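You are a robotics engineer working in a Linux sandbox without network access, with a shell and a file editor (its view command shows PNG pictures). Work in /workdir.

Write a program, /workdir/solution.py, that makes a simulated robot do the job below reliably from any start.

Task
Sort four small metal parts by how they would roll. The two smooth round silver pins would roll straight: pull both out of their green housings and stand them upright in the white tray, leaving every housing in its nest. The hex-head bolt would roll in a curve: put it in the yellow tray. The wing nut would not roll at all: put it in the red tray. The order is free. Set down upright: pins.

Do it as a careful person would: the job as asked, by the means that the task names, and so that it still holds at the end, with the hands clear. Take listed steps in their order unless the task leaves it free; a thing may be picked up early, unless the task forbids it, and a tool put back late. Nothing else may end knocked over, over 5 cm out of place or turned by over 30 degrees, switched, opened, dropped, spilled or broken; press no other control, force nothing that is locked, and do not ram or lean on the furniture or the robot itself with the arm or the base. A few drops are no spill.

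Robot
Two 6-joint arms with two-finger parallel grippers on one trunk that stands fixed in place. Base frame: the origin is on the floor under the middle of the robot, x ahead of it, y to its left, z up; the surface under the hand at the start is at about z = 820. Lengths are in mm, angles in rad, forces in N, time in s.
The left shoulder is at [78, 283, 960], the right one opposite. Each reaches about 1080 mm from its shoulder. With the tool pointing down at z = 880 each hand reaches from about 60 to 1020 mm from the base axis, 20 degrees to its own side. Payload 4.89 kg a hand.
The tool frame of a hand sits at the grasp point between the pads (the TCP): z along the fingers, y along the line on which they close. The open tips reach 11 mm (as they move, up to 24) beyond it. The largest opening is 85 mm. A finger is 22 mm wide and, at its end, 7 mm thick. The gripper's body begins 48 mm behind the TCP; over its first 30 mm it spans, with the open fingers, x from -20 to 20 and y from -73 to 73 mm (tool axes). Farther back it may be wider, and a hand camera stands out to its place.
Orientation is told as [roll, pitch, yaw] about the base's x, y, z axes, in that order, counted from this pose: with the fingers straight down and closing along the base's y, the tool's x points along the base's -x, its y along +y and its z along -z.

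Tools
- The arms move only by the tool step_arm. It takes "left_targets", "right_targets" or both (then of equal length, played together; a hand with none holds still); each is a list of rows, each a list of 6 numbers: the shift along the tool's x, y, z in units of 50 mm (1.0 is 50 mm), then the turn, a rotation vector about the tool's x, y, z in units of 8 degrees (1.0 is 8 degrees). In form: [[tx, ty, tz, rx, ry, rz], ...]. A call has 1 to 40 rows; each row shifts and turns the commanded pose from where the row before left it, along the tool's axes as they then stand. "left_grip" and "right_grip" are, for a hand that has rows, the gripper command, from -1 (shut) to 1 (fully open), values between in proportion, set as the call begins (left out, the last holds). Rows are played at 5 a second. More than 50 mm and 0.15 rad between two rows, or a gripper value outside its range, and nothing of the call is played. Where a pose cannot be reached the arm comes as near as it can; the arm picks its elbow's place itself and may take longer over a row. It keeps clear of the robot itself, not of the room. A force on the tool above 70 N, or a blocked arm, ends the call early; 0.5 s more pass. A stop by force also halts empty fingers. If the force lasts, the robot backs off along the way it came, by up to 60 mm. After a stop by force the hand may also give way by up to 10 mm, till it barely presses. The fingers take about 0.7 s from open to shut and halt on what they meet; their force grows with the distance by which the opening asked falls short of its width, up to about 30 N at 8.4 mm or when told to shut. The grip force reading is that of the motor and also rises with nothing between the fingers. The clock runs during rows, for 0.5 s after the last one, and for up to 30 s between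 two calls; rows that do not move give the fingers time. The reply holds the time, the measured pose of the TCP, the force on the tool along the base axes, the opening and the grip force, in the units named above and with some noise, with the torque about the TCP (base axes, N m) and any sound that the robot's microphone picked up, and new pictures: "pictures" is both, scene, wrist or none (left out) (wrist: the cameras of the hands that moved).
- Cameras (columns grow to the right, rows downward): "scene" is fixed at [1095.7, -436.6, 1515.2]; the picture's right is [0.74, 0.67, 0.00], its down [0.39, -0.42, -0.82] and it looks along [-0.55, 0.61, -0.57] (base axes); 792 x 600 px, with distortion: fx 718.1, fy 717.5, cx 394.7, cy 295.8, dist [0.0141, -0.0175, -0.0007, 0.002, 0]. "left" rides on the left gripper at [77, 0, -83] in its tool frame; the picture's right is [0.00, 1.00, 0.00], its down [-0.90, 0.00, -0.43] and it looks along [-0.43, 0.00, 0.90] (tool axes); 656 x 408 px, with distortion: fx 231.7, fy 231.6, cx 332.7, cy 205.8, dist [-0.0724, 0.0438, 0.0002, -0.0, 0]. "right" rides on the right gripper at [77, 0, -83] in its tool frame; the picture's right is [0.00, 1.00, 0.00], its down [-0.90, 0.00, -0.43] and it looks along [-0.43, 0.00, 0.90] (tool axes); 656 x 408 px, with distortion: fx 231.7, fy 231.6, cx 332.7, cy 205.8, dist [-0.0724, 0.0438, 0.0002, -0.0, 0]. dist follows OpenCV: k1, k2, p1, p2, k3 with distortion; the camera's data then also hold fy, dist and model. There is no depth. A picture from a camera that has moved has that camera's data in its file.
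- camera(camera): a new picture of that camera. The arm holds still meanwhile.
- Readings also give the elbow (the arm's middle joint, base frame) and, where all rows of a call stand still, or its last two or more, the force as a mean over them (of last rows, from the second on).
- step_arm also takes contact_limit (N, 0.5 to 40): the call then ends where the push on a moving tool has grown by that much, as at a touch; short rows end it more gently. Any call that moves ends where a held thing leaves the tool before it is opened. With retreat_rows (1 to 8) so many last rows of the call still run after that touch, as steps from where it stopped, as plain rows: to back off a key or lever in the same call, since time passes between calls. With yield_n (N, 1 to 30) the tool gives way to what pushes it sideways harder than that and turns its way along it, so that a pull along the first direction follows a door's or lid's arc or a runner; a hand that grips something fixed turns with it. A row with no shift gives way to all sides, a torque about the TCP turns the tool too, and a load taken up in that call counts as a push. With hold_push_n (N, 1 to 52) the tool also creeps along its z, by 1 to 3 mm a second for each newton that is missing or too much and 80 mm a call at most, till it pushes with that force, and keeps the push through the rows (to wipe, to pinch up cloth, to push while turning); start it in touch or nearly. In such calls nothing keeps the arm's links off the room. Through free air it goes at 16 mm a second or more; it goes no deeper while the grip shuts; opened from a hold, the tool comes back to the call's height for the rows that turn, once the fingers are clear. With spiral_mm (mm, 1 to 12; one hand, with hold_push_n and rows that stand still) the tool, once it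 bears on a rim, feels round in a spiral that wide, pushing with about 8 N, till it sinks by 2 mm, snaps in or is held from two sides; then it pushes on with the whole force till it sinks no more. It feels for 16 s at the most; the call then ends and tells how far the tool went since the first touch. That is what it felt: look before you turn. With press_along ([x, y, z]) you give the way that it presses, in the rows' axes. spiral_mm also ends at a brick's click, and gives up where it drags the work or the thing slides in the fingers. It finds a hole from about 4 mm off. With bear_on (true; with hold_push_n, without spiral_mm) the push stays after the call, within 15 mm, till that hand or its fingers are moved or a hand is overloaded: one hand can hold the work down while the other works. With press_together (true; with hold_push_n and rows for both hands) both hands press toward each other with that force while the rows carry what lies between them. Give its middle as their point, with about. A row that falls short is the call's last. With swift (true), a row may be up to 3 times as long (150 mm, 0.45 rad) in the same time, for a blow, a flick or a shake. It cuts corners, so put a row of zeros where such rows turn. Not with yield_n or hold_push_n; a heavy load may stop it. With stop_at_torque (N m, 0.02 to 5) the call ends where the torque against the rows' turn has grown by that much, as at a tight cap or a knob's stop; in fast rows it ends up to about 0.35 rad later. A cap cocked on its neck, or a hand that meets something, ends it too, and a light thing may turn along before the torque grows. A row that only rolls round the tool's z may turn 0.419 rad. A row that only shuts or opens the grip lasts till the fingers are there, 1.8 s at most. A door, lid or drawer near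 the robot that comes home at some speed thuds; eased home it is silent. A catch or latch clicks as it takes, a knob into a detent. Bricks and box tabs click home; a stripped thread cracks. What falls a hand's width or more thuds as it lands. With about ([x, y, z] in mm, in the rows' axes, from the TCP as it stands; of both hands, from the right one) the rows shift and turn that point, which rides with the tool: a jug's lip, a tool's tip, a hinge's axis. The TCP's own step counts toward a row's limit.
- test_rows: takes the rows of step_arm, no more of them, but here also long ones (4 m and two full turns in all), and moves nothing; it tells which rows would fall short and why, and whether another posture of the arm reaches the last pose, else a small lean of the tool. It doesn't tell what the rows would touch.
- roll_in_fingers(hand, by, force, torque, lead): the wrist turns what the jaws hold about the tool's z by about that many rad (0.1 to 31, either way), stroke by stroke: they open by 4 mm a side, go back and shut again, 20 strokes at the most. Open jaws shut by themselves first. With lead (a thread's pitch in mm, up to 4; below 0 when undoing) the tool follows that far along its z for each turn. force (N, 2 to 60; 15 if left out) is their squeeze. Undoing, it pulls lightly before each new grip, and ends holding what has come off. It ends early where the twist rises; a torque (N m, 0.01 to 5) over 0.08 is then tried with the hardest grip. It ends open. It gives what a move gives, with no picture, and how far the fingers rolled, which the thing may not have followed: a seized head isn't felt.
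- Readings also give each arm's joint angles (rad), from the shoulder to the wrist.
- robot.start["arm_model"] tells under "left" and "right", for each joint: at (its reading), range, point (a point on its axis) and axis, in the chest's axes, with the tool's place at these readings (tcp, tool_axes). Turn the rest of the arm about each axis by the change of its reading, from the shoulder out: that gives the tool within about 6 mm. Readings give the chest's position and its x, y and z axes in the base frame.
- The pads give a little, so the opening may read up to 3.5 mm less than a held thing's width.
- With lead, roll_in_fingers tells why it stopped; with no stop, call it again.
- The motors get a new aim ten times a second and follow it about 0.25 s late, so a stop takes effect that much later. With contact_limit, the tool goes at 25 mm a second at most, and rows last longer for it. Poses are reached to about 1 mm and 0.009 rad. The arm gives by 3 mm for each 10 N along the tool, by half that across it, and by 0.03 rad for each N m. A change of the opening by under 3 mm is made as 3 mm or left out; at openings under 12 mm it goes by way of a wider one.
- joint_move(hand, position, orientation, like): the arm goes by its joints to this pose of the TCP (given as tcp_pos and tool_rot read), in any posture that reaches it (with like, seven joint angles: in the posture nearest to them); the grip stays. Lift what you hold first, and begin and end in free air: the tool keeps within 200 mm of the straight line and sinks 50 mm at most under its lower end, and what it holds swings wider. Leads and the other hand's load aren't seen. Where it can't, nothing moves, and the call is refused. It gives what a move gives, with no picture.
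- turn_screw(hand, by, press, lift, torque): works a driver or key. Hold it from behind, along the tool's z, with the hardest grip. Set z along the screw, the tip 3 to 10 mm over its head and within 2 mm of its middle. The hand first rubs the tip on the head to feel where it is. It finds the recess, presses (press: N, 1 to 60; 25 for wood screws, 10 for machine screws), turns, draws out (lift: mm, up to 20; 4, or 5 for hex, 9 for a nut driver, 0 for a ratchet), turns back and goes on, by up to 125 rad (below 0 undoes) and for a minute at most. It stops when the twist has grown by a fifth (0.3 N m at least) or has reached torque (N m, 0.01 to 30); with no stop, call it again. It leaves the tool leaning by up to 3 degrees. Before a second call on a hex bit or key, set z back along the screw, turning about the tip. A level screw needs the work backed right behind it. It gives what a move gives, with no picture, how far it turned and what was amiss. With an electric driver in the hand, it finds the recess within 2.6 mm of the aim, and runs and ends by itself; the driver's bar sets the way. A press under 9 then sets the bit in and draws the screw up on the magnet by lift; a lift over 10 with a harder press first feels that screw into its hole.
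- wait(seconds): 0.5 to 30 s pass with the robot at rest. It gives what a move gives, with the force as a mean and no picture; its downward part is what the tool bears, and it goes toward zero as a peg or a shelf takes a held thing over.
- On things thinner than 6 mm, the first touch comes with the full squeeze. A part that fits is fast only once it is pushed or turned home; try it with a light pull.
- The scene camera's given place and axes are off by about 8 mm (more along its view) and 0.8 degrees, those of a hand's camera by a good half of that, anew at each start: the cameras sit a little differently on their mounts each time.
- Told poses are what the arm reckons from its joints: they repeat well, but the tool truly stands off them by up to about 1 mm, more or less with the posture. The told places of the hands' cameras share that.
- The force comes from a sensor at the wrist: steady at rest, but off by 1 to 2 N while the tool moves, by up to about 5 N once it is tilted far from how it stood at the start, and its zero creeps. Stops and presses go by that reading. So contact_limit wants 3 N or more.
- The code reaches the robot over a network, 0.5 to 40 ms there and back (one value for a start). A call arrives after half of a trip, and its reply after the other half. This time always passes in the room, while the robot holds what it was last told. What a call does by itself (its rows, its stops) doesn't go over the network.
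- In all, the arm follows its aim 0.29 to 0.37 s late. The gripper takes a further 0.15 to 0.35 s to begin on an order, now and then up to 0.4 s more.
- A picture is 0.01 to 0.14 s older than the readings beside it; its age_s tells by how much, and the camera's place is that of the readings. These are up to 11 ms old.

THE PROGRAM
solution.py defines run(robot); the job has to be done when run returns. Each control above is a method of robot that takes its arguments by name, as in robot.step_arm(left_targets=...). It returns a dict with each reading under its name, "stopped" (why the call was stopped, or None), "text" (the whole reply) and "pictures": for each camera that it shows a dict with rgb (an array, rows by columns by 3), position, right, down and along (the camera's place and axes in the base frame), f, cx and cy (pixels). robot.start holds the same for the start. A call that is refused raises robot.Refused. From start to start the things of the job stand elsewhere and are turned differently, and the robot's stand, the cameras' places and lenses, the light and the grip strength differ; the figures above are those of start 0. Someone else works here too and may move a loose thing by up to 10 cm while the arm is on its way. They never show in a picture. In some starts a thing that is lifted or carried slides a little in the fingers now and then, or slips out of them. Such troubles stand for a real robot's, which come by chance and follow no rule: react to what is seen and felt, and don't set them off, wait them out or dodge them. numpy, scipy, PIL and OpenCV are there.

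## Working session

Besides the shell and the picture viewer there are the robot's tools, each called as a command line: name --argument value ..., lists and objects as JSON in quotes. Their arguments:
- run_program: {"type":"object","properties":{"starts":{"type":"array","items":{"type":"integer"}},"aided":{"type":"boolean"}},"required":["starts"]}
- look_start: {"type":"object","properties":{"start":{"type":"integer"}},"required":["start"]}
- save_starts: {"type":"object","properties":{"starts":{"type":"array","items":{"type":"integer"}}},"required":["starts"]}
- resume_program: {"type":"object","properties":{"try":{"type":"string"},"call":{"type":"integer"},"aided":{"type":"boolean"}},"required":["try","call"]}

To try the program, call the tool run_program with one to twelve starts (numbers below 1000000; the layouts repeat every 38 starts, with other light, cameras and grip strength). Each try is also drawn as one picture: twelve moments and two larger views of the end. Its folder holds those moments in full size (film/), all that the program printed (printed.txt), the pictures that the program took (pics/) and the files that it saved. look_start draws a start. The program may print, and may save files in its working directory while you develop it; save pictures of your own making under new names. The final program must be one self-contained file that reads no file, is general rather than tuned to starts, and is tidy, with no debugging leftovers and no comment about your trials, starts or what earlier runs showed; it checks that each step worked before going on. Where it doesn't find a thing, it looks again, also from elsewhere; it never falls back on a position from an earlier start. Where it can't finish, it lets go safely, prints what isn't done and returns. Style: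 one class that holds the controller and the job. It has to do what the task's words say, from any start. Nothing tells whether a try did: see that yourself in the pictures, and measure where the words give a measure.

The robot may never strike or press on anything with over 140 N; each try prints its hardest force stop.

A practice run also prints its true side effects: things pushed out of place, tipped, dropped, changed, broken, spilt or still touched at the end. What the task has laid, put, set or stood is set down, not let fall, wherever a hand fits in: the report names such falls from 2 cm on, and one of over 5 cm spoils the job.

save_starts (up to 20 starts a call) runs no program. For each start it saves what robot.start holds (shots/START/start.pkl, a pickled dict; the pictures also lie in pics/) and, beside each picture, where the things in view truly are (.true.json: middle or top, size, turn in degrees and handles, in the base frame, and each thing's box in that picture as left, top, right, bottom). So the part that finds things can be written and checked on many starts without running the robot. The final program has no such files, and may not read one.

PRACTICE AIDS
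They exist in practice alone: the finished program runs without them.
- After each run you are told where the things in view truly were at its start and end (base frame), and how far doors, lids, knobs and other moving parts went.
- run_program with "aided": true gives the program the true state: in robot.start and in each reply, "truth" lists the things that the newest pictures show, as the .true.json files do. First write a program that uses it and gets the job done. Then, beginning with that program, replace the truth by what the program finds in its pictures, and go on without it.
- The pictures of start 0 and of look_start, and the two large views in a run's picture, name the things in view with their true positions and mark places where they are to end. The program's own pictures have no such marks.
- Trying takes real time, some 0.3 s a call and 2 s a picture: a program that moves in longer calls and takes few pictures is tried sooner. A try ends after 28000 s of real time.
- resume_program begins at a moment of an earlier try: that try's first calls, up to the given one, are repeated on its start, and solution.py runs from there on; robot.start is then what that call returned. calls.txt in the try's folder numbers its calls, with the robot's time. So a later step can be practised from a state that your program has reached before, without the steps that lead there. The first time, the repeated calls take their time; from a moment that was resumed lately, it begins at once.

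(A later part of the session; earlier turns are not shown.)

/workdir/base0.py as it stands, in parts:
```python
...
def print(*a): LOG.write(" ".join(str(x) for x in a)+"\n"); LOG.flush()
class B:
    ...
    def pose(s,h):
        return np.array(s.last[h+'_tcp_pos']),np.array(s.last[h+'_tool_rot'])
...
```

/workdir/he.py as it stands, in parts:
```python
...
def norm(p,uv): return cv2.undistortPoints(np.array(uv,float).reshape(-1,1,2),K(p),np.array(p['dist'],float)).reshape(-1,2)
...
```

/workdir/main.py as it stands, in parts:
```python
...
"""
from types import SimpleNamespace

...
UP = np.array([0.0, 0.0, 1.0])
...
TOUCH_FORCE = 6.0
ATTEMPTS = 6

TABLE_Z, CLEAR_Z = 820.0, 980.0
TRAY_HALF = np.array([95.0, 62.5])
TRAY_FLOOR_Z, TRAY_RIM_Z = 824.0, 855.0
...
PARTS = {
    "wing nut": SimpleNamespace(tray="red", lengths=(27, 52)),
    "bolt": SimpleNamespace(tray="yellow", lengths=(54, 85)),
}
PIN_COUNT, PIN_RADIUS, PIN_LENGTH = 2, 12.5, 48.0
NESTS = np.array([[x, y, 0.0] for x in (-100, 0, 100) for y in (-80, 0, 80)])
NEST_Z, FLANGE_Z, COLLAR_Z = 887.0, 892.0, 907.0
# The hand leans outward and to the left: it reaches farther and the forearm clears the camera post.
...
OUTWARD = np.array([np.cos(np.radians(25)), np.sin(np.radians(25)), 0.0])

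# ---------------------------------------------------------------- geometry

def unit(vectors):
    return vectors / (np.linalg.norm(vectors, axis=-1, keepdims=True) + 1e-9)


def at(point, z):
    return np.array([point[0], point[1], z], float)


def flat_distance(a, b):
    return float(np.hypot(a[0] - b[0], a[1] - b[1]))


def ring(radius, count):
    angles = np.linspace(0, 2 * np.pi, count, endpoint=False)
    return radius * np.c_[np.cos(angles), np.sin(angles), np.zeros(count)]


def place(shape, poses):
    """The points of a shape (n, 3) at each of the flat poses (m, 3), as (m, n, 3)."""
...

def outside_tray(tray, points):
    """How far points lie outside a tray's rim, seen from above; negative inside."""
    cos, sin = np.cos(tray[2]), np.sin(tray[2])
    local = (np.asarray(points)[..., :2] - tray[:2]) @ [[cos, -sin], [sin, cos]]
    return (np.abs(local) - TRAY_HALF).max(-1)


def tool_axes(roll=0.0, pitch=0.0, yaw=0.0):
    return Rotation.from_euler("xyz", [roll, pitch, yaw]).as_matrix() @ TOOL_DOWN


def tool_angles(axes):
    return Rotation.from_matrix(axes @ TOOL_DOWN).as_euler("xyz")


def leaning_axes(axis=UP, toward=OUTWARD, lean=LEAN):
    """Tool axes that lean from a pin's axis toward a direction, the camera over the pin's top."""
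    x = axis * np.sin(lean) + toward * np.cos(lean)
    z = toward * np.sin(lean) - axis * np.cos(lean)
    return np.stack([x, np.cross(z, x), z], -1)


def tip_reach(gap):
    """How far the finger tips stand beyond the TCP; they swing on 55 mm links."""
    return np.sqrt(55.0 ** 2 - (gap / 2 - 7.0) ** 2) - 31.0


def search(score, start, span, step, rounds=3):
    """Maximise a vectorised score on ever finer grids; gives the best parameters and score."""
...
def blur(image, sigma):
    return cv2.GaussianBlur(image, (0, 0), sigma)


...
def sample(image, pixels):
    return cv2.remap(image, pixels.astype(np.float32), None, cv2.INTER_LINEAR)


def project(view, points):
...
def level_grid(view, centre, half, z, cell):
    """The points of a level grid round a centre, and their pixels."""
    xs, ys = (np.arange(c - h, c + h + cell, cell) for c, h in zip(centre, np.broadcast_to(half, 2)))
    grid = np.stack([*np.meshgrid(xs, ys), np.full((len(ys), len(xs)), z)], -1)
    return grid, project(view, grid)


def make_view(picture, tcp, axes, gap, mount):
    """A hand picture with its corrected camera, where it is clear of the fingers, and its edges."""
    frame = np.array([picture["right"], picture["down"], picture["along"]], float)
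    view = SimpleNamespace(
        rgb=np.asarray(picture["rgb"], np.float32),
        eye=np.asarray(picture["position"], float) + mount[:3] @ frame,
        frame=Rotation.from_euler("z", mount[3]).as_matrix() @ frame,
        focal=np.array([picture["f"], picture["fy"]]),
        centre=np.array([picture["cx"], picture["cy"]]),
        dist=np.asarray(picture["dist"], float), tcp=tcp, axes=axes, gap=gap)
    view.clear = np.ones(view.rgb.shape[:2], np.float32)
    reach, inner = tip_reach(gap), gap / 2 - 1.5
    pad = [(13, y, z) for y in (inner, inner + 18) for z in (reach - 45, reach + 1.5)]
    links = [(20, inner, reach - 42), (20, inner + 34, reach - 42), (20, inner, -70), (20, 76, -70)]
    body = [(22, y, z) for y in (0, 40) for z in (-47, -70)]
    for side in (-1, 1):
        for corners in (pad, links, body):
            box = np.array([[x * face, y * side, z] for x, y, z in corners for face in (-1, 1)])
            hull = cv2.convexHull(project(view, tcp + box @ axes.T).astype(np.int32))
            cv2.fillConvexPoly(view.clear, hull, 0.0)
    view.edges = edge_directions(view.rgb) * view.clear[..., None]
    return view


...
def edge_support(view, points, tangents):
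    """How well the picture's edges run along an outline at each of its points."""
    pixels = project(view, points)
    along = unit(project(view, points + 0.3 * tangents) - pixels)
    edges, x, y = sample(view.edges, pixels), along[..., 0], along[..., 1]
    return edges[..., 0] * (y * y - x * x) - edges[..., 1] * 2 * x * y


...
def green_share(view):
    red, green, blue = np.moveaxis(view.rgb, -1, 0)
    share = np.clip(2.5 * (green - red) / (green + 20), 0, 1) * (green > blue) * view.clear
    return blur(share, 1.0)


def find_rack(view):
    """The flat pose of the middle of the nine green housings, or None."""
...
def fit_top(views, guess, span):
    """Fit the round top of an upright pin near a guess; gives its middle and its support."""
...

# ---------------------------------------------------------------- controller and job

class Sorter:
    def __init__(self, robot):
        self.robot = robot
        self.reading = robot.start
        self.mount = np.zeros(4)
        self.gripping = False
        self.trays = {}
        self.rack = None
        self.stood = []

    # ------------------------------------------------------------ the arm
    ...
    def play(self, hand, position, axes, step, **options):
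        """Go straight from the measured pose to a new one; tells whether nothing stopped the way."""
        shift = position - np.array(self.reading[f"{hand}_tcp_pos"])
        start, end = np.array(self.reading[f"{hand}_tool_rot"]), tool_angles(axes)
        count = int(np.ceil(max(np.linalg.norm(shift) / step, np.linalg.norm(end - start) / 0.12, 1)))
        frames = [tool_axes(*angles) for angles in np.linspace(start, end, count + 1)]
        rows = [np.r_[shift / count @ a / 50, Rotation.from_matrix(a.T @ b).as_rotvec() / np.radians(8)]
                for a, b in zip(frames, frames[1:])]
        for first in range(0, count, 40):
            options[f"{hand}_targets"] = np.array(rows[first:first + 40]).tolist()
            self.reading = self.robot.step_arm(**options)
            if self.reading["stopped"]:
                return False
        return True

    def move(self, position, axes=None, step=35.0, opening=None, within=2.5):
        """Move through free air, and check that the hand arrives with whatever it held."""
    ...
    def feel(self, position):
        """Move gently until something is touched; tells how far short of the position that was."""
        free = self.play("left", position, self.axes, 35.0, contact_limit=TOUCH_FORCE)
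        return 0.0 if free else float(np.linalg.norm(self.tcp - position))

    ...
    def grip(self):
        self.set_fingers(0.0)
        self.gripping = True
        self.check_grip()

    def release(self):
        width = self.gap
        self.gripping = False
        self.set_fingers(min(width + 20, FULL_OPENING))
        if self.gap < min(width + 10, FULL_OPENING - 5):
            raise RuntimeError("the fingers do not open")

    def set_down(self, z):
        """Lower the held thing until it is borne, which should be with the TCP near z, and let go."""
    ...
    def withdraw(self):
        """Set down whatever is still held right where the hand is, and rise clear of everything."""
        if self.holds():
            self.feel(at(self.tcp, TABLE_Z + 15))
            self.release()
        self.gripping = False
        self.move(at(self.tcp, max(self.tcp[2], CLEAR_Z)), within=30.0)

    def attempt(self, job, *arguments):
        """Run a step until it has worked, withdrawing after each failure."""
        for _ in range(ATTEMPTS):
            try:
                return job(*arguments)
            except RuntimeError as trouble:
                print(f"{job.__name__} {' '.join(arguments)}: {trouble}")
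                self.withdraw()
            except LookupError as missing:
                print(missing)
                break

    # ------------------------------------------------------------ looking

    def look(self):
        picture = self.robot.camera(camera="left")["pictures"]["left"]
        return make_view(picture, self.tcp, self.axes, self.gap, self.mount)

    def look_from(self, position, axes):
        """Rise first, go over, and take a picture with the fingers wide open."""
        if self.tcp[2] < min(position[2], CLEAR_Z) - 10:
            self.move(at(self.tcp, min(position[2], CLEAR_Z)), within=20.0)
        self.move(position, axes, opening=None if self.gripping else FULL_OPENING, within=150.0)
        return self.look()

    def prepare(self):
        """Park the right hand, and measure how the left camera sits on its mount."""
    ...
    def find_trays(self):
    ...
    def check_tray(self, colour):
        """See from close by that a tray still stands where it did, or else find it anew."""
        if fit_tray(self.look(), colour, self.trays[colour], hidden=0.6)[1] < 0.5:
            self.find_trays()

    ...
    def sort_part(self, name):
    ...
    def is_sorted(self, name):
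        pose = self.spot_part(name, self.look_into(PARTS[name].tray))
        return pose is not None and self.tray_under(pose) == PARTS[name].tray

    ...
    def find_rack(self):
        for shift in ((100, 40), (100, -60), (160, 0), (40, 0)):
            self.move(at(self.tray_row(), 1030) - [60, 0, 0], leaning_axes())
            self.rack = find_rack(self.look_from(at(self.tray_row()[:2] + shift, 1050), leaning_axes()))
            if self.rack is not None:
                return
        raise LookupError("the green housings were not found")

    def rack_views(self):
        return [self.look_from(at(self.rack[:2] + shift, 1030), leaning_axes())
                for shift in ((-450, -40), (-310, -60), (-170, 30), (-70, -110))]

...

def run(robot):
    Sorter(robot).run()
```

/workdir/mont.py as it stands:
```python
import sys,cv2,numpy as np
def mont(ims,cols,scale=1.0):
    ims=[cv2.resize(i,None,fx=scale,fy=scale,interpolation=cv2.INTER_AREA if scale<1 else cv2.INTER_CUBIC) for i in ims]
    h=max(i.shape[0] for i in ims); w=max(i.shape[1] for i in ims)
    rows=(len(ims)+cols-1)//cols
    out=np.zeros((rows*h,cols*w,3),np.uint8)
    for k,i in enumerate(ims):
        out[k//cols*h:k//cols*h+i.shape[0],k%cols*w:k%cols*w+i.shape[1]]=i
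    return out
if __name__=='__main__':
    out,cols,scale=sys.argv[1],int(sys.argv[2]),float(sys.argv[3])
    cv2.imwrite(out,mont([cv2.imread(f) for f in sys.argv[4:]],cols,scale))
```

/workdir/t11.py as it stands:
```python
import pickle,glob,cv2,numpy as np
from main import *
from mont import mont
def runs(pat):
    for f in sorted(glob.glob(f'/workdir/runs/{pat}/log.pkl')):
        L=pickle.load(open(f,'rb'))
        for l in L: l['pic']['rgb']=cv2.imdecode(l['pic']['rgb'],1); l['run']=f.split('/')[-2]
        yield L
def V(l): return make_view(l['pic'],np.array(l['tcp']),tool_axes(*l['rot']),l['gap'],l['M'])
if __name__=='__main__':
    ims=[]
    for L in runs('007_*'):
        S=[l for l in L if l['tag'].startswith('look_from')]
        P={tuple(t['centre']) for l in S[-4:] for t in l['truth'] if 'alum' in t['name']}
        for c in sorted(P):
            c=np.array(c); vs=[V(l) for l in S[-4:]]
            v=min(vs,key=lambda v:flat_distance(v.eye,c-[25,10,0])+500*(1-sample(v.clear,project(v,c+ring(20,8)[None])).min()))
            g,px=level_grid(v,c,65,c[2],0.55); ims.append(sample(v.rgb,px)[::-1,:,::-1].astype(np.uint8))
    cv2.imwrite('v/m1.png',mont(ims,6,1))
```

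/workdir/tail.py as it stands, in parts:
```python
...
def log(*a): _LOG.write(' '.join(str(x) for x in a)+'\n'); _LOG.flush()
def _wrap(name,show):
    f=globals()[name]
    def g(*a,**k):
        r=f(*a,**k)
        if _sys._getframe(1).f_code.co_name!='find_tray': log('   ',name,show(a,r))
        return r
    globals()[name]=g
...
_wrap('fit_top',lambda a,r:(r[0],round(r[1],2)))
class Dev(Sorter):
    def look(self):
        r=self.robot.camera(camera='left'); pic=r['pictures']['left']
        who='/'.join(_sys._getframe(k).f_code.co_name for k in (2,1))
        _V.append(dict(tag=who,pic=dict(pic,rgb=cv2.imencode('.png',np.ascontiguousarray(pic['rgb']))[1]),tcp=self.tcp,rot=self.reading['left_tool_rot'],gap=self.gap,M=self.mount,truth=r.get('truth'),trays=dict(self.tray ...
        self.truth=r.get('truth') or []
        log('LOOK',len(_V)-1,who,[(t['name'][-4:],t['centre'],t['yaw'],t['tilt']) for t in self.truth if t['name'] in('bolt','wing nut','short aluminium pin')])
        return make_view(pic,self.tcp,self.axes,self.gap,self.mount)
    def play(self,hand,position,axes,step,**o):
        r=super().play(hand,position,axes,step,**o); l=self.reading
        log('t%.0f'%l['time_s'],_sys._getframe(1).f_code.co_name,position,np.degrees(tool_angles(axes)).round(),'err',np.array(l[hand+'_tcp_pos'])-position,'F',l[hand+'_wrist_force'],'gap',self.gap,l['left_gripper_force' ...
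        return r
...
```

```bash
cd /workdir && cp main.py main_v1.py && python - <<'E'
s=open('main.py').read()
def rep(a,b,n=1):
    global s
    assert s.count(a)==n,(a,s.count(a)); s=s.replace(a,b)
def between(a,b,new):
    global s
    i=s.index(a); j=s.index(b,i) if b else len(s); s=s[:i]+new+s[j:]

rep('from types import','from itertools import product\nfrom types import')
rep('ATTEMPTS = 6\n','ATTEMPTS, ROUNDS = 6, 3\n')
between('NEST_Z, FLANGE_Z','\n\n# ------','''NEST_Z, FLANGE_Z, COLLAR_Z, COLLAR_RADIUS = 887.0, 892.0, 907.0, 19.5
# In the rack's frame: its overhanging top, its base, the control box and the camera post.
FIXTURES = np.array([[[-158, -450, 852], [200, 600, 890]], [[-144, -450, 0], [200, 600, 890]],
                     [[-420, 175, 0], [-260, 420, 892]], [[-171, 301, 0], [-131, 381, 1600]]], float)
# The hand leans outward and to the left: it reaches farther and the forearm clears the camera post.
LEAN, HEADING = np.radians([40, 25])
SHOULDER = np.array([60.0, 420.0, 0.0])
''')
between('def outside_tray','def tool_axes','''def seen_from(pose, points):
    """Where points lie, seen from above, in the frame of a flat pose."""
    cos, sin = np.cos(pose[2]), np.sin(pose[2])
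    return (np.asarray(points)[..., :2] - pose[:2]) @ [[cos, -sin], [sin, cos]]


def outside_tray(tray, points):
    """How far points lie outside a tray's rim, seen from above; negative inside."""
    return (np.abs(seen_from(tray, points)) - TRAY_HALF).max(-1)


def heading(angle):
    return np.array([np.cos(angle), np.sin(angle), 0.0])


''')
rep('toward=OUTWARD','toward=heading(HEADING)')
rep('def tip_reach(gap):','''def poses_between(start, end, step, turn):
    """Tool poses (position, axes) from one to another, at most a step and a turn apart."""
    first, last = tool_angles(start[1]), tool_angles(end[1])
    count = int(np.ceil(max(np.linalg.norm(end[0] - start[0]) / step, np.linalg.norm(last - first) / turn, 1)))
    return list(zip(np.linspace(start[0], end[0], count + 1),
                    (tool_axes(*angles) for angles in np.linspace(first, last, count + 1))))


def rows_through(poses):
    return [[*((b - a) @ axes / 50).tolist(), *(Rotation.from_matrix(axes.T @ then).as_rotvec(True) / 8).tolist()]
            for (a, axes), (b, then) in zip(poses, poses[1:])]


def tip_reach(gap):''')
rep('dist=np.asarray(picture["dist"], float), tcp=tcp, axes=axes, gap=gap)','dist=np.asarray(picture["dist"], float), tcp=tcp, axes=axes, gap=gap, fresh=None)')
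rep('# ---------------------------------------------------------------- controller and job','''def make_pin(centre, axis=UP):
    axis = axis if axis[2] >= 0 else -axis
    upright = axis[2] > 0.95
    return SimpleNamespace(centre=centre, axis=UP if upright else axis, upright=upright)


def pin_rims(centres, axes):
    """Points round both ends and the middle of each pin."""
    side = unit(np.cross(axes, UP) + [1e-3, 0, 0])
    frames = np.stack([side, np.cross(axes, side), axes], -2)
    rims = np.vstack([ring(PIN_RADIUS, 8) + level * PIN_LENGTH * UP for level in (-0.5, 0, 0.5)])
    return centres[..., None, :] + rims @ frames


def pin_outline(eye, centres, axes):
    """Points on the outline of each pin as it is seen from an eye, and the outline's directions."""
    centre, axis = centres[:, None], axes[:, None]
    axis = axis * np.where((axis * (eye - centre)).sum(-1, keepdims=True) < 0, -1, 1)
    side = unit(np.cross(axis, eye - centre + 1e-3))
    front = np.cross(side, axis)
    points, tangents = [], []
    for end, arc in ((1, np.arange(12) * np.pi / 6), (-1, np.linspace(0.3, np.pi - 0.3, 6))):
        cos, sin = np.cos(arc)[:, None], np.sin(arc)[:, None]
        points.append(centre + end * axis * PIN_LENGTH / 2 + PIN_RADIUS * (side * cos + front * sin))
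        tangents.append(front * cos - side * sin)
        points.append(centre + axis * np.linspace(-21, 21, 8)[:, None] + end * PIN_RADIUS * side)
        tangents.append(np.repeat(axis, 8, 1))
    return np.concatenate(points, 1), np.concatenate(tangents, 1)


def mark_changes(view, before):
    """Give a view the map of what is not green and differs from an earlier view from that place."""
    corners = at(view.eye, FLANGE_Z) + ring(150, 4)
    warp = cv2.getPerspectiveTransform(*(project(v, corners).astype(np.float32) for v in (before, view)))
    old = cv2.warpPerspective(before.rgb, warp, view.clear.shape[::-1], borderMode=cv2.BORDER_REPLICATE)
    step = np.log(blur(view.rgb, 1.0) + 30) - np.log(blur(old, 1.0) + 30)
    step -= np.median(step[view.clear > 0], 0)
    view.fresh = np.tanh(np.abs(step).mean(2) / 0.2) * (1 - green_share(view)) * view.clear


def changed_places(views, centre, half, free_space):
    """Where the views agree on a pin-sized change just above a support, the clearest first."""
    maps, grids = [], []
    for z in (838.0, 852.0, 905.0, 920.0):
        grid = level_grid(views[0], centre, half, z, 2.0)[0]
        pixels = [project(view, grid) for view in views]
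        fresh = sum(sample(view.fresh, where) for view, where in zip(views, pixels))
        share = fresh / (sum(sample(view.clear, where) for view, where in zip(views, pixels)) + 0.5)
        maps.append((blur(share, 3.5) - 0.5 * blur(share, 12)) * (np.abs(free_space(grid) - 20) < 16))
        grids.append(grid)
    maps, places = np.array(maps), []
    for _ in range(8):
        best = np.unravel_index(maps.argmax(), maps.shape)
        places.append(grids[best[0]][best[1:]])
        maps[:, np.linalg.norm((grids[0] - places[-1])[..., :2], axis=-1) < 30] = 0
    return places


def fit_pin(views, guess, free_space):
    """Fit a resting pin near a guess to the views' edges and changes; gives it and its support."""
    views = [view for view in views if sample(view.clear, project(view, guess + ring(15, 8)[None])).mean() > 0.6]
    views = sorted(views, key=lambda view: np.linalg.norm(view.eye - guess))[:4]
    soft = [SimpleNamespace(**{**vars(view), "edges": blur(view.edges, 1.3)}) for view in views]

    def support(views, centres, axes):
        edges, changes, seen, compared = 0.0, 0.0, 0.2, 0.2
        for view in views:
            points, tangents = pin_outline(view.eye, centres, axes)
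            pixels = project(view, points)
            clear, middle = sample(view.clear, pixels).mean(1), pixels.mean(1, keepdims=True)
            edges, seen = edges + edge_support(view, points, tangents).mean(1), seen + clear
            if view.fresh is not None:
                inner, outer = (sample(view.fresh, middle + k * (pixels - middle)).mean(1) for k in (0.7, 1.35))
                changes, compared = changes + inner - outer, compared + clear
        afloat = np.abs(free_space(pin_rims(centres, axes)).min(1))
        return edges / seen + 0.8 * changes / compared - 0.03 * np.maximum(afloat - 3, 0)

    def rough_fit(axis):
        return *search(lambda c: support(soft, c, axis + 0 * c), guess, [15, 15, 10], [5, 5, 5], 1), axis

    def fine_fit(centre, _, axis):
        across = np.linalg.svd(axis[None])[2][1:]
        best, value = search(lambda p: support(views, p[:, :3], unit(axis + p[:, 3:] @ across)),
                             [*centre, 0, 0], [2, 2, 4, 0.12, 0.12], [2, 2, 2, 0.12, 0.12], 4)
        return make_pin(best[:3], unit(axis + best[3:] @ across)), value

    tilted = [ring(np.cos(rise), count) + np.sin(rise) * UP for rise, count in ((0.35, 18), (0.75, 14), (1.15, 8))]
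    fits = sorted(map(rough_fit, np.vstack([ring(1, 24)[:12], UP, *tilted])), key=lambda fit: -fit[1])
    return max((fine_fit(*fit) for fit in fits[:5]), key=lambda fit: fit[1])


# ---------------------------------------------------------------- free space and grasps

def solid_distance(*beyond):
    """Signed distance to a solid, from how far points lie beyond each of its square-set bounds."""
    beyond = np.stack(beyond)
    return np.linalg.norm(np.maximum(beyond, 0), axis=0) + np.minimum(beyond.max(0), 0)


def room_distance(points, rack, trays, pins):
    """How far points are from the table, the fixtures, the housings, the trays and some pins."""
    flat, z = seen_from(rack, points), points[..., 2]
    local = np.concatenate([flat, z[..., None]], -1)
    collars = np.linalg.norm(flat - np.clip(np.round(flat / NESTS[-1, :2]), -1, 1) * NESTS[-1, :2], axis=-1)
    distances = [z - TABLE_Z, solid_distance(collars - COLLAR_RADIUS, z - COLLAR_Z)]
    for low, high in FIXTURES:
        distances.append(solid_distance(*np.moveaxis(np.maximum(low - local, local - high), -1, 0)))
    for tray in trays:
        outside = outside_tray(tray, points)
        distances.append(solid_distance(outside + 7, z - TRAY_FLOOR_Z))
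        distances.append(solid_distance(np.abs(outside + 4) - 3, z - TRAY_RIM_Z))
    for pin in pins:
        along = (points - pin.centre) @ pin.axis
        across = np.linalg.norm(np.cross(points - pin.centre, pin.axis), axis=-1)
        distances.append(solid_distance(across - PIN_RADIUS, np.abs(along) - PIN_LENGTH / 2))
    return np.min(distances, 0)


def hand_balls(gap):
    """Balls (x, y, z, radius) in the tool's frame that stand for the fingers, body and camera."""
    reach, inner = tip_reach(gap), gap / 2
    finger = [(11, inner, reach), (11, inner + 7, reach), (11, inner + 7, reach - 8), (11, inner + 8, reach - 16),
              (12, inner + 13, reach - 26), (13, inner + 20, reach - 36), (20, inner + 30, reach - 48)]
    balls = [(x * face, y * side, z, 0) for x, y, z in finger for face in (-1, 0, 1) for side in (-1, 1)]
    balls += [(0, y, -66, 23) for y in (-50, -25, 0, 25, 50)]
    return np.array(balls + [(0, 0, z, 44) for z in (-110, -150, -200)] + [(80, 0, -95, 32)], float)


def clears_post(rack, position, axes):
    """Whether the line from the shoulder by the wrist to the hand keeps well off the camera post."""
    wrist = position - 262 * axes[:, 2]
    line = np.vstack([np.linspace(SHOULDER, wrist, 30), np.linspace(wrist, position, 8)])
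    return np.linalg.norm(seen_from(rack, line) - FIXTURES[-1, 0, :2] - 20, axis=1).min() > 205


def pin_grasps(pin):
    """Ways to take a pin, each with a cost; from those of small lean it can be stood up at once."""
    def grasp(axes, point, depth, back, lean, cost):
        tcp = point - depth * axes[:, 2]
        return SimpleNamespace(pin=pin, tcp=tcp, axes=axes, back=back, lean=lean, cost=cost,
                               width=2 * PIN_RADIUS if lean else PIN_LENGTH, offset=(pin.centre - tcp) @ axes)

    if pin.upright:
        for turn, lean in product(np.radians([0, 25, 50, 75]), np.radians([40, 20, 55])):
            axes = leaning_axes(UP, heading(HEADING + turn), lean)
            yield grasp(axes, pin.centre + 14 * UP, 15.6, UP, lean, turn + 2 * abs(lean - LEAN))
        return
    down = unit(pin.axis * pin.axis[2] - UP)
    for axis in (pin.axis, -pin.axis):
        for lean, shift in product(np.radians([40, 65, 90, 115, 130]), (14, 7, 0, -7, -14)):
            axes = leaning_axes(axis, down, lean)
            cost = abs(shift - 14) / 40 if lean < 1.2 and shift > 0 else 1 + abs(shift) / 40
            if axes[2, 2] < -0.72:
                yield grasp(axes, pin.centre + shift * axis, 18.5, UP, lean, cost)
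        for tilt, shift in product(np.radians([0, -15, 15, -30, 30]), (0, -5, 5)):
            z = down * np.cos(tilt) + np.cross(axis, down) * np.sin(tilt)
            axes = np.stack([np.cross(axis, z), axis, z], -1)
            if pin.axis[2] < 0.3:
                yield grasp(axes, pin.centre + shift * axes[:, 0], 16.5, -z, None, 1.5 + abs(shift) / 10)


def pin_places(grasp, tray):
    """Ways to stand a held pin in a tray or, failing that, to lay it there for a better grasp."""
    ways = [(tool_axes(yaw=tray[2] + side * np.pi / 2), False, 3.0) for side in (-1, 1)]
    if grasp.lean:
        ways = [(leaning_axes(-heading(tray[2]), -UP, grasp.lean), False, 3.0)]
    if grasp.lean and grasp.lean < 1.2:
        ways += [(leaning_axes(UP, heading(HEADING + turn), grasp.lean), True, turn)
                 for turn in np.radians([0, 25, 50, 75])]
    for (axes, upright, cost), along, across in product(ways, (35, -35, 0), (0, -20, 20)):
        height = PIN_LENGTH / 2 if upright else PIN_RADIUS
        centre = place(np.array([[along, across, TRAY_FLOOR_Z + height]]), tray)[0, 0]
        cost += (abs(across) - along + 100 * (along == 0)) / 200
        yield SimpleNamespace(pin=make_pin(centre, UP if upright else heading(tray[2])), axes=axes,
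                              tcp=centre - axes @ grasp.offset, cost=cost)


# ---------------------------------------------------------------- controller and job''')
rep('''        self.stood = []
''','''        self.first_survey = None
        self.stood = []
        self.other_pins = []
        self.misses = []
''')
between('        shift = position - np.array(self.reading','            self.reading = self.robot.step_arm(**options)','''        start = np.array(self.reading[f"{hand}_tcp_pos"]), tool_axes(*self.reading[f"{hand}_tool_rot"])
        rows = rows_through(poses_between(start, (position, axes), step, 0.12))
        for first in range(0, len(rows), 40):
            options[f"{hand}_targets"] = rows[first:first + 40]
''')
between('    def attempt(self','    # ------------------------------------------------------------ looking','''    def can_follow(self, *stops):
        """Whether the arm can go through these poses in turn, clear of the camera post."""
        poses = [(self.tcp, self.axes)]
        for stop in stops:
            poses += poses_between(poses[-1], stop, 100.0, 0.35)[1:]
        return (all(abs(tool_angles(axes)[2]) < 2.9 and clears_post(self.rack, position, axes)
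                    for position, axes in poses)
                and "fall short" not in self.robot.test_rows(left_targets=rows_through(poses))["text"])

''')
between('    def rack_views(self)',None,'''    def free_space(self, points):
        return room_distance(points, self.rack, self.trays.values(), self.stood + self.other_pins)

    def clearance(self, balls, poses):
        """The least distance from the room of balls that ride with the tool through some poses."""
        centres = np.array([position + balls[:, :3] @ axes.T for position, axes in poses])
        return float((self.free_space(centres) - balls[:, 3]).min())

    def survey(self):
        """Pictures of the rack, the trays and the table, marked with what is new since the first."""
        views = [self.look_from(at(self.rack[:2] + shift, 1030), leaning_axes())
                 for shift in ((-170, 30), (-70, -110), (-360, -210), (-480, -40), (-400, 90), (-310, -60))]
        self.first_survey = self.first_survey or views
        for view, before in zip(views, self.first_survey):
            mark_changes(view, before)
        return views

    def check_stood(self):
        """Look into the white tray, and keep in mind only the pins that still stand there."""
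        view = self.look_from(at(self.trays["white"], 965) - 75 * heading(HEADING), leaning_axes())
        fits = [fit_top([view], pin.centre + PIN_LENGTH / 2 * UP, 12) for pin in self.stood]
        self.stood = [make_pin(top - PIN_LENGTH / 2 * UP) for top, support in fits if support > 0.55]

    def find_loose_pins(self, views, count):
        """Pins that lie or stand outside the housings, each confirmed by two closer looks."""
        self.find_trays()
        places = changed_places(views, self.rack[:2] - [190, 0], (400, 300), self.free_space)
        pins = []
        for pin, support in sorted((fit_pin(views, guess, self.free_space) for guess in places),
                                   key=lambda fit: -fit[1]):
            spots = [at(pin.centre, 970) - 70 * heading(HEADING) + side * heading(HEADING + np.pi / 2)
                     for side in (20, -70)]
            if (len(pins) < count and support > 0.35
                    and all(flat_distance(pin.centre, known.centre) > 20 for known in pins + self.stood)
                    and all(clears_post(self.rack, spot, leaning_axes()) for spot in spots)):
                close = [self.look_from(spot, leaning_axes()) for spot in spots]
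                pin, support = fit_pin(close + views, pin.centre, self.free_space)
                if support > 0.6:
                    pins.append(pin)
        return pins

    def find_pins(self):
        """The pins that have not been stood in the white tray yet."""
        self.other_pins = []
        views = self.survey()
        fits = [fit_top(views[:2], at(nest, NEST_Z + PIN_LENGTH), 5) for nest in place(NESTS, self.rack)[0]]
        self.other_pins = [make_pin(top - PIN_LENGTH / 2 * UP) for top, support in fits if support > 0.55]
        missing = PIN_COUNT - len(self.stood) - len(self.other_pins)
        if missing > 0:
            self.check_stood()
            missing = PIN_COUNT - len(self.stood) - len(self.other_pins)
            self.other_pins += self.find_loose_pins(views, missing)
        if not self.other_pins:
            raise LookupError("a pin was not found")
        return self.other_pins

    def choose_grasp(self, pins):
        """The grasp within reach that leaves the fingers most room and has not failed before."""
        self.move(at(self.trays["white"], CLEAR_Z), within=20.0)
        ranked = []
        for pin in pins:
            self.other_pins = [other for other in pins if other is not pin]
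            for grasp, play in product(pin_grasps(pin), (12.0, 6.5, 4.0)):
                way = [(grasp.tcp + 5 * UP + far * grasp.back, grasp.axes) for far in range(0, 61, 12)]
                room = min(self.clearance(hand_balls(grasp.width + 2 * play), way), play)
                misses = sum(np.linalg.norm(grasp.tcp - tcp) < 5 and grasp.axes[:, 1] @ closing > 0.95
                             for tcp, closing in self.misses)
                merit = min(room, 5) + room / 50 - grasp.cost - 3 * misses - pin.centre[0] / 1000
                ranked.append((merit, grasp, grasp.width + 2 * play))
        for _, grasp, opening in sorted(ranked, key=lambda entry: -entry[0]):
            hover = grasp.tcp + 55 * grasp.back
            if self.can_follow(*((position, grasp.axes) for position in
                                 (self.tcp, at(hover, max(hover[2], CLEAR_Z)), hover, grasp.tcp))):
                self.other_pins = [other for other in pins if other is not grasp.pin]
                return grasp, opening
        raise LookupError("a pin is out of reach")

    def take_pin(self, grasp, opening):
        hover, target = grasp.tcp + 55 * grasp.back, grasp.tcp
        self.move(self.tcp, grasp.axes, opening=opening)
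        self.move(at(hover, max(hover[2], CLEAR_Z)), grasp.axes)
        self.move(hover, grasp.axes)
        if grasp.pin.upright:
            expected = grasp.pin.centre + PIN_LENGTH / 2 * UP
            top, support = fit_top([self.look()], expected, 8)
            if support < 0.5:
                raise RuntimeError("the pin is no longer where it was")
            target = target + top - expected
            self.move(target + 25 * UP, grasp.axes)
        self.misses.append((target, grasp.axes[:, 1]))
        short = self.feel(target)
        if short > 5:
            self.move(hover, step=10.0)
            raise RuntimeError("a finger landed on something")
        if short:
            self.move(self.tcp + 2 * grasp.back)
        self.grip()
        if abs(self.gap - grasp.width) > 6:
            self.release()
            raise RuntimeError("the fingers hold it askew")
        self.misses.pop()
        self.move(self.tcp + 32 * grasp.back, step=10.0)

    def carry(self, load, position, axes):
        """Carry a load to above a position, no higher than it takes to clear everything."""
        way = poses_between((self.tcp, self.axes), (at(position, self.tcp[2]), axes), 15.0, 0.2)
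        balls = np.vstack([hand_balls(self.gap), load])
        rise = next((rise for rise in range(0, 100, 5)
                     if self.clearance(balls, [(point + rise * UP, turn) for point, turn in way]) > 10), 100)
        if rise:
            self.move(self.tcp + rise * UP, step=20.0)
        self.move(at(position, self.tcp[2]), axes, 25.0)

    def put_pin(self, grasp):
        """Bring the held pin to the freest place in the white tray and set it down there."""
        rims = pin_rims(grasp.offset, grasp.pin.axis @ grasp.axes)
        load = np.c_[rims, np.zeros(len(rims))]
        balls = np.vstack([hand_balls(grasp.width + 20), load])

        def best_place():
            return max(pin_places(grasp, self.trays["white"]), key=lambda spot: min(
                self.clearance(balls, [(spot.tcp + 8 * UP, spot.axes)]), 7.5) - spot.cost)

        self.carry(load, best_place().tcp, self.axes)
        self.check_tray("white")
        spot = best_place()
        self.carry(load, spot.tcp, spot.axes)
        self.move(spot.tcp + 18 * UP, spot.axes, 20.0)
        self.set_down(spot.tcp[2])
        self.move(self.tcp + 60 * UP, step=20.0)
        if spot.pin.upright:
            self.stood.append(spot.pin)

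    def stand_pins(self):
        if self.rack is None:
            self.find_rack()
        for _ in range(3 * PIN_COUNT):
            if len(self.stood) == PIN_COUNT:
                return
            grasp, opening = self.choose_grasp(self.find_pins())
            self.take_pin(grasp, opening)
            self.put_pin(grasp)
            self.check_stood()

    # ------------------------------------------------------------ the job

    def attempt(self, name):
        """Work on a part or on the pins until that has succeeded, withdrawing after each failure."""
        for _ in range(ATTEMPTS):
            try:
                return self.sort_part(name) if name in PARTS else self.stand_pins()
            except (RuntimeError, self.robot.Refused) as trouble:
                print(f"{name}: {trouble}")
                self.withdraw()
            except LookupError as missing:
                return print(missing)

    def inspect(self):
        """Look into the three trays; gives the names of the things that are not where they belong."""
        undone = [name for name in PARTS if not self.is_sorted(name)]
        self.check_stood()
        return undone + ["pins"] * (len(self.stood) < PIN_COUNT)

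    def run(self):
        undone = [*PARTS, "pins"]
        for _ in range(ROUNDS):
            try:
                if self.mount is None:
                    self.prepare()
                self.find_trays()
                for name in undone:
                    self.attempt(name)
                undone = self.inspect()
            except (RuntimeError, LookupError, self.robot.Refused) as trouble:
                print(trouble)
            try:
                self.withdraw()
            except (RuntimeError, self.robot.Refused) as trouble:
                print(f"the hand is not clear: {trouble}")
            if not undone:
                return print("done")
        print("not done:", ", ".join(undone))


def run(robot):
    Sorter(robot).run()
''')
rep('        self.mount = np.zeros(4)\n','        self.mount = None\n')
rep('return make_view(picture, self.tcp, self.axes, self.gap, self.mount)','return make_view(picture, self.tcp, self.axes, self.gap, np.zeros(4) if self.mount is None else self.mount)')
open('main.py','w').write(s)
t=open('tail.py').read()
t=t.replace("M=self.mount,","M=M,").replace("self.gap,self.mount)","self.gap,M)").replace("        who=","        M=np.zeros(4) if self.mount is None else self.mount\n        who=")
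t=t.replace("class Dev","_wrap('fit_pin',lambda a,r:(a[1],'->',r[0].centre,(r[0].axis*100).round(),round(r[1],2)))\nclass Dev")
t=t.replace("def run(robot):","""    def take_pin(self,g,o):
        log('GRASP',g.pin.centre,(g.pin.axis*100).round(),'lean',g.lean and round(np.degrees(g.lean)),'rot',np.degrees(tool_angles(g.axes)).round(),'off',g.offset,'open',o,'cost',round(g.cost,2))
        return super().take_pin(g,o)
def run(robot):""")
open('tail.py','w').write(t)
E
cat > t12.py <<'E'
from t11 import *
import time
np.set_printoptions(precision=0,suppress=True)
for L in runs('007_*'):
    S=[l for l in L if l['tag'].startswith('look_from')][-12:]; rack=S[-1]['rack']; trays=list(S[-1]['trays'].values())
    fs=lambda p:room_distance(p,rack,trays,[])
    ref=[V(l) for l in S[:4]]
    vs=[V(l) for l in S[8:12]]
    for v,r in zip(vs,ref): mark_changes(v,r)
    P=[t for t in S[10]['truth'] if 'alum' in t['name']]; t0=time.time()
    pl=changed_places(vs,rack[:2]+[-190,0],(400,300),fs); o=''
    for g in pl[:6]:
        p,s=fit_pin(vs,g,fs); c,a=p.centre,p.axis; t=min(P,key=lambda t:np.linalg.norm(c-t['centre'])); e=c-t['centre']
        y,ti=np.radians(t['yaw']-90),np.radians(t['tilt']); ta=np.array([np.cos(y)*np.sin(ti),np.sin(y)*np.sin(ti),np.cos(ti)])
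        o+=' | %.2f '%s+('%s %.0f'%(e,np.degrees(np.arccos(abs(ta@a)))) if np.linalg.norm(e)<30 else 'x')
    print(L[0]['run'][9:],o,'%.0fs'%(time.time()-t0))
E
python t12.py
```

```text
40  | 0.87 [ 1.  1. -2.] 3 | 0.77 [-2. -1. -2.] 1 | 0.65 x | 0.63 x | 0.54 x | 0.44 x 22s
41  | 0.91 [-1.  3. -2.] 7 | 0.60 [-8.  7. -7.] 77 | 0.70 [14. 12. 20.] 44 | 0.62 x | 0.90 [-1.  4. -2.] 8 | 0.59 [29.  1.  2.] 77 24s
42  | 0.81 [ 2.  2. -3.] 0 | 0.79 [-12.   3.  22.] 8 | 0.67 x | 0.69 x | 0.70 [ 6.  3. -1.] 0 | 0.77 [-12.   2.  22.] 7 23s
44  | 0.80 [ 2.  2. -2.] 3 | 0.91 [ 1.  2. -2.] 2 | 0.80 [ 2.  2. -2.] 3 | 0.67 x | 0.43 x | 0.58 x 22s
46  | 0.69 [-7.  0.  4.] 9 | 0.80 x | 0.59 x | 0.66 x | 0.62 [-12. -11.   6.] 24 | 0.55 x 22s
51  | 0.91 [ 1. -1. -2.] 3 | 0.59 x | 0.91 [ 1. -1. -2.] 3 | 0.34 x | 0.82 [-0. -3.  2.] 7 | 0.96 x 23s
53  | 1.05 [-7. -6. 11.] 3 | 0.74 [-12.  23.   0.] 23 | 1.05 [-7. -6. 11.] 3 | 0.69 x | 0.97 x | 0.99 x 21s
56  | 0.62 x | 0.95 [ 3.  1. -1.] 3 | 0.45 x | 0.58 x | 0.97 [ 3.  1. -2.] 3 | 0.62 x 20s
```

```bash
cd /workdir && cat > job_drop.py <<'E'
FR=(0.0,0.75)
def JOB(d):
    rng=np.random.default_rng(int(d.tcp[0]*10)); put=d.put_pin; left=[2]
    def put_pin(g):
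        if left[0] and g.pin.upright and abs(g.pin.centre[2]-911)<1:
            left[0]-=1
            a=d.tcp; b=at(d.trays['white'],a[2])+[21,-4,0]; f=rng.uniform(*FR)
            d.move(a+(b-a)*f,step=25.); d.gripping=False
            d.play('left',d.tcp+unit(b-a)*70,tool_axes(rng.normal(0,.05),*tool_angles(d.axes)[1:]),25.,left_grip=-0.25)
            log('DROP',round(f,2)); raise RuntimeError('forced')
        return put(g)
    d.put_pin=put_pin
    d.prepare(); d.find_trays(); d.attempt('pins'); d.withdraw(); log('END',[p.centre for p in d.stood])
E
cat main.py tail.py job_drop.py > solution.py
cat > show.py <<'E'
import sys,glob,re
for f in sorted(glob.glob(f'/workdir/runs/{sys.argv[1]}/log.txt')):
    print('==',f.split('/')[-2]); last=None; L=open(f).read().split('\n')
    for i,l in enumerate(L):
        if l.startswith('LOOK'):
            m=re.findall(r"\(' pin', (.*?\]), (.*?), (.*?)\)",l)
            if m: last=' '.join('%s y%s t%s'%(a.replace('.0','').replace(' ',''),b[:-2],c) for a,b,c in m)
        if l.startswith('    fit_pin') and L[i-1].startswith('LOOK') and 'find_loose' in L[i-1] or l.startswith('    fit_pin') and L[i-1].startswith('LOOK') and 'look_from' in L[i-1]: print('  close',re.sub(r'\s+',' ',l.split('->')[1]))
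        if l.startswith('GRASP'): print(' ',re.sub(r'\s+',' ',l),'| T',last)
        if l.startswith(('DROP','END')): print(' ',l)
    print('  printed:',open(f.replace('log.txt','printed.txt')).read().strip().replace('\n',' / ')[-400:])
E
```

```text
(no output)
```

run_program --starts '[40,42,46,53]' --aided true

```text
start 40: the program ran to its end; ended at 444 s after 200 calls; force stops 0; side effects: none; picture: runs/009_start40/film.png
truly, at the start (base frame, mm): short aluminium pin middle [871.0, 179.0, 911.0], turned -90.0 degrees; pass tray top [590.0, 55.0, 822.0], turned -90.0 degrees; short aluminium pin middle [972.0, 179.0, 911.0], turned -90.0 degrees; bolt middle [424.0, -40.0, 829.0], turned 80.0 degrees; hold tray middle [590.0, 195.0, 837.0], turned -90.0 degrees; wing nut middle [375.0, -45.0, 830.0], turned -118.0 degrees; reject tray middle [590.0, -85.0, 837.0], turned -90.0 degrees; inspect button middle [555.0, 312.0, 880.0], slid to -0.0 (shut 0.0, open 4.0); recipe dial middle [555.0, 367.0, 880.0], turned to -45.0 degrees (shut -45.0, open 45.0); beacon switch middle [555.0, 422.0, 880.0], turned to 90.0 degrees (shut 0.0, open 90.0); camera switch middle [555.0, 475.0, 880.0], turned to 90.0 degrees (shut 0.0, open 90.0); pin block middle [585.0, -225.0, 832.0], turned 0.0 degrees; bearing housing middle [772.0, 179.0, 897.0], turned -91.0 degrees; pass tray middle [590.0, 55.0, 837.0], turned -90.0 degrees; laptop power plug middle [540.0, -347.0, 865.0], turned 90.0 degrees; bearing housing middle [772.0, -86.0, 898.0], turned -91.0 degrees
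truly, at the end (base frame, mm): short aluminium pin middle [628.0, 55.0, 848.0], turned -20.0 degrees; pass tray top [590.0, 55.0, 822.0], turned -90.0 degrees; short aluminium pin middle [556.0, 54.0, 848.0], turned -92.0 degrees; bolt middle [424.0, -40.0, 829.0], turned 80.0 degrees; hold tray middle [590.0, 195.0, 837.0], turned -90.0 degrees; wing nut middle [375.0, -45.0, 830.0], turned -118.0 degrees; reject tray middle [590.0, -85.0, 837.0], turned -90.0 degrees; pass tray middle [590.0, 55.0, 837.0], turned -90.0 degrees; bearing housing middle [772.0, 19.0, 897.0], turned -90.0 degrees; bearing housing middle [771.0, 98.0, 897.0], turned -92.0 degrees; bearing housing middle [772.0, -86.0, 898.0], turned -91.0 degrees; pin block middle [585.0, -225.0, 832.0], turned 0.0 degrees; bearing housing middle [772.0, 179.0, 897.0], turned -91.0 degrees; inspect button middle [555.0, 312.0, 880.0], slid to -0.0 (shut 0.0, open 4.0); bearing housing middle [772.0, -168.0, 898.0], turned -90.0 degrees; bearing housing middle [871.0, 19.0, 897.0], turned -90.0 degrees
truly, parts that move: inspect button slides from 0 (shut) to 4 (open) mm: -0 at the start, -0 to -0 on the way, -0 at the end; recipe dial turns from -45 (shut) to 45 (open) degrees: -45 at the start, -45 to -45 on the way, -45 at the end; beacon switch turns from 0 (shut) to 90 (open) degrees: 90 at the start, 90 to 90 on the way, 90 at the end; camera switch turns from 0 (shut) to 90 (open) degrees: 90 at the start, 90 to 90 on the way, 90 at the end
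pins: forced
pins: forced

start 42: the program ran to its end; ended at 398 s after 183 calls; force stops 0; side effects: none; picture: runs/009_start42/film.png
truly, at the start (base frame, mm): short aluminium pin middle [871.0, 129.0, 911.0], turned -90.0 degrees; pass tray top [590.0, 5.0, 822.0], turned -90.0 degrees; short aluminium pin middle [972.0, 129.0, 911.0], turned -90.0 degrees; bolt middle [422.0, 217.0, 829.0], turned 77.0 degrees; hold tray middle [590.0, 145.0, 837.0], turned -90.0 degrees; wing nut middle [406.0, -18.0, 830.0], turned 120.0 degrees; reject tray middle [590.0, -135.0, 837.0], turned -90.0 degrees; recipe dial middle [555.0, 317.0, 880.0], turned to -45.0 degrees (shut -45.0, open 45.0); inspect button middle [555.0, 262.0, 880.0], slid to -0.0 (shut 0.0, open 4.0); beacon switch middle [555.0, 372.0, 880.0], turned to 90.0 degrees (shut 0.0, open 90.0); pin block middle [585.0, -275.0, 832.0], turned 0.0 degrees; laptop power plug middle [540.0, -397.0, 865.0], turned 90.0 degrees; camera switch middle [555.0, 425.0, 880.0], turned to 90.0 degrees (shut 0.0, open 90.0); bearing housing middle [772.0, -218.0, 898.0], turned -90.0 degrees; bearing housing middle [772.0, -136.0, 898.0], turned -91.0 degrees; bearing housing middle [772.0, -298.0, 898.0], turned -90.0 degrees
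truly, at the end (base frame, mm): short aluminium pin middle [550.0, 2.0, 848.0], turned 142.0 degrees; pass tray top [590.0, 5.0, 822.0], turned -90.0 degrees; short aluminium pin middle [620.0, 2.0, 848.0], turned -94.0 degrees; bolt middle [422.0, 217.0, 829.0], turned 77.0 degrees; hold tray middle [590.0, 145.0, 837.0], turned -90.0 degrees; wing nut middle [406.0, -18.0, 830.0], turned 120.0 degrees; reject tray middle [590.0, -135.0, 837.0], turned -90.0 degrees; pass tray middle [590.0, 5.0, 837.0], turned -90.0 degrees; bearing housing middle [772.0, -31.0, 897.0], turned -90.0 degrees; bearing housing middle [771.0, 47.0, 897.0], turned -91.0 degrees; bearing housing middle [772.0, -136.0, 898.0], turned -91.0 degrees; pin block middle [585.0, -275.0, 832.0], turned 0.0 degrees; inspect button middle [555.0, 262.0, 880.0], slid to -0.0 (shut 0.0, open 4.0); bearing housing middle [771.0, 131.0, 897.0], turned -90.0 degrees; bearing housing middle [772.0, -218.0, 898.0], turned -90.0 degrees; recipe dial middle [555.0, 317.0, 880.0], turned to -45.0 degrees (shut -45.0, open 45.0)
truly, parts that move: recipe dial turns from -45 (shut) to 45 (open) degrees: -45 at the start, -45 to -45 on the way, -45 at the end; inspect button slides from 0 (shut) to 4 (open) mm: -0 at the start, -0 to -0 on the way, -0 at the end; beacon switch turns from 0 (shut) to 90 (open) degrees: 90 at the start, 90 to 90 on the way, 90 at the end; camera switch turns from 0 (shut) to 90 (open) degrees: 90 at the start, 90 to 90 on the way, 90 at the end
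pins: the fingers are empty
pins: forced
pins: the fingers are empty

start 46: the program ran to its end; ended at 711 s after 327 calls; force stops 0; side effects: short pin tipped; short pin was dropped, not set down; short aluminium pin was let fall 10 cm into its place; picture: runs/009_start46/film.png
truly, at the start (base frame, mm): short aluminium pin middle [871.0, 129.0, 911.0], turned -90.0 degrees; pass tray top [590.0, 5.0, 822.0], turned -90.0 degrees; short aluminium pin middle [972.0, 129.0, 911.0], turned -90.0 degrees; bolt middle [405.0, 173.0, 829.0], turned 9.0 degrees; hold tray middle [590.0, 145.0, 837.0], turned -90.0 degrees; wing nut middle [404.0, -52.0, 830.0], turned 130.0 degrees; reject tray middle [617.0, -136.0, 837.0], turned -89.0 degrees; recipe dial middle [555.0, 317.0, 880.0], turned to -45.0 degrees (shut -45.0, open 45.0); inspect button middle [555.0, 262.0, 880.0], slid to -0.0 (shut 0.0, open 4.0); beacon switch middle [555.0, 372.0, 880.0], turned to 90.0 degrees (shut 0.0, open 90.0); camera switch middle [555.0, 425.0, 880.0], turned to 90.0 degrees (shut 0.0, open 90.0); pin block middle [585.0, -275.0, 832.0], turned 0.0 degrees; pass tray middle [590.0, 5.0, 837.0], turned -90.0 degrees; laptop power plug middle [540.0, -397.0, 865.0], turned 90.0 degrees; bearing housing middle [772.0, -136.0, 898.0], turned -91.0 degrees; bearing housing middle [772.0, -218.0, 898.0], turned -90.0 degrees
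truly, at the end (base frame, mm): short aluminium pin middle [665.0, 36.0, 836.0], turned -93.0 degrees; pass tray top [600.0, 5.0, 822.0], turned -92.0 degrees; short aluminium pin middle [635.0, 4.0, 848.0], turned -92.0 degrees; bolt middle [405.0, 173.0, 829.0], turned 9.0 degrees; hold tray middle [590.0, 145.0, 837.0], turned -90.0 degrees; wing nut middle [404.0, -52.0, 830.0], turned 130.0 degrees; reject tray middle [617.0, -136.0, 837.0], turned -89.0 degrees; bearing housing middle [772.0, 49.0, 897.0], turned -90.0 degrees; bearing housing middle [772.0, 129.0, 897.0], turned -91.0 degrees; bearing housing middle [772.0, -31.0, 897.0], turned -90.0 degrees; pass tray middle [600.0, 5.0, 837.0], turned -92.0 degrees; bearing housing middle [871.0, 49.0, 897.0], turned -90.0 degrees; bearing housing middle [871.0, 129.0, 897.0], turned -90.0 degrees; bearing housing middle [772.0, -136.0, 898.0], turned -91.0 degrees; bearing housing middle [871.0, -31.0, 897.0], turned -90.0 degrees; inspect button middle [555.0, 262.0, 880.0], slid to -0.0 (shut 0.0, open 4.0)
truly, parts that move: recipe dial turns from -45 (shut) to 45 (open) degrees: -45 at the start, -45 to -45 on the way, -45 at the end; inspect button slides from 0 (shut) to 4 (open) mm: -0 at the start, -0 to -0 on the way, -0 at the end; beacon switch turns from 0 (shut) to 90 (open) degrees: 90 at the start, 90 to 90 on the way, 90 at the end; camera switch turns from 0 (shut) to 90 (open) degrees: 90 at the start, 90 to 90 on the way, 90 at the end
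pins: forced
pins: forced
pins: a finger landed on something
pins: a finger landed on something
pins: a finger landed on something
pins: a finger landed on something

start 53: the program ran to its end; ended at 390 s after 180 calls; force stops 0; side effects: short pin tipped; short pin tipped; pass tray was pushed out of place; short pin was dropped, not set down; pass tray was dropped, not set down; short aluminium pin was let fall 22 cm into its place; picture: runs/009_start53/film.png
truly, at the start (base frame, mm): short aluminium pin middle [871.0, 79.0, 911.0], turned -90.0 degrees; pass tray top [590.0, -45.0, 822.0], turned -90.0 degrees; short aluminium pin middle [972.0, 79.0, 911.0], turned -90.0 degrees; bolt middle [328.0, 44.0, 829.0], turned 32.0 degrees; hold tray middle [590.0, 95.0, 837.0], turned -90.0 degrees; wing nut middle [450.0, -138.0, 830.0], turned -179.0 degrees; reject tray middle [590.0, -185.0, 837.0], turned -90.0 degrees; inspect button middle [555.0, 212.0, 880.0], slid to -0.0 (shut 0.0, open 4.0); recipe dial middle [555.0, 267.0, 880.0], turned to -45.0 degrees (shut -45.0, open 45.0); beacon switch middle [555.0, 322.0, 880.0], turned to 90.0 degrees (shut 0.0, open 90.0); camera switch middle [555.0, 375.0, 880.0], turned to 90.0 degrees (shut 0.0, open 90.0); bearing housing middle [772.0, 79.0, 897.0], turned -91.0 degrees; pass tray middle [590.0, -45.0, 837.0], turned -90.0 degrees; bearing housing middle [772.0, -1.0, 897.0], turned -90.0 degrees; bearing housing middle [871.0, 79.0, 897.0], turned -90.0 degrees; bearing housing middle [772.0, -81.0, 897.0], turned -90.0 degrees
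truly, at the end (base frame, mm): short aluminium pin middle [508.0, -135.0, 872.0], turned -152.0 degrees; pass tray top [532.0, -159.0, 857.0], turned -173.0 degrees; short aluminium pin middle [569.0, -186.0, 872.0], turned 32.0 degrees; bolt middle [328.0, 44.0, 829.0], turned 32.0 degrees; hold tray middle [590.0, 95.0, 837.0], turned -90.0 degrees; wing nut middle [450.0, -138.0, 830.0], turned -179.0 degrees; reject tray middle [594.0, -200.0, 837.0], turned -93.0 degrees; inspect button middle [555.0, 212.0, 880.0], slid to -0.0 (shut 0.0, open 4.0); recipe dial middle [555.0, 267.0, 880.0], turned to -45.0 degrees (shut -45.0, open 45.0); beacon switch middle [555.0, 322.0, 880.0], turned to 90.0 degrees (shut 0.0, open 90.0); bearing housing middle [772.0, 79.0, 897.0], turned -91.0 degrees; bearing housing middle [772.0, -1.0, 897.0], turned -90.0 degrees; camera switch middle [555.0, 375.0, 880.0], turned to 90.0 degrees (shut 0.0, open 90.0); bearing housing middle [772.0, -81.0, 897.0], turned -90.0 degrees; laptop power plug middle [540.0, -447.0, 865.0], turned 90.0 degrees; camera data plug middle [540.0, -533.0, 877.0], turned 90.0 degrees
truly, parts that move: inspect button slides from 0 (shut) to 4 (open) mm: -0 at the start, -0 to -0 on the way, -0 at the end; recipe dial turns from -45 (shut) to 45 (open) degrees: -45 at the start, -45 to -45 on the way, -45 at the end; beacon switch turns from 0 (shut) to 90 (open) degrees: 90 at the start, 90 to 90 on the way, 90 at the end; camera switch turns from 0 (shut) to 90 (open) degrees: 90 at the start, 90 to 90 on the way, 90 at the end
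pins: forced
pins: forced
pins: the fingers are empty
a tray was not found
```

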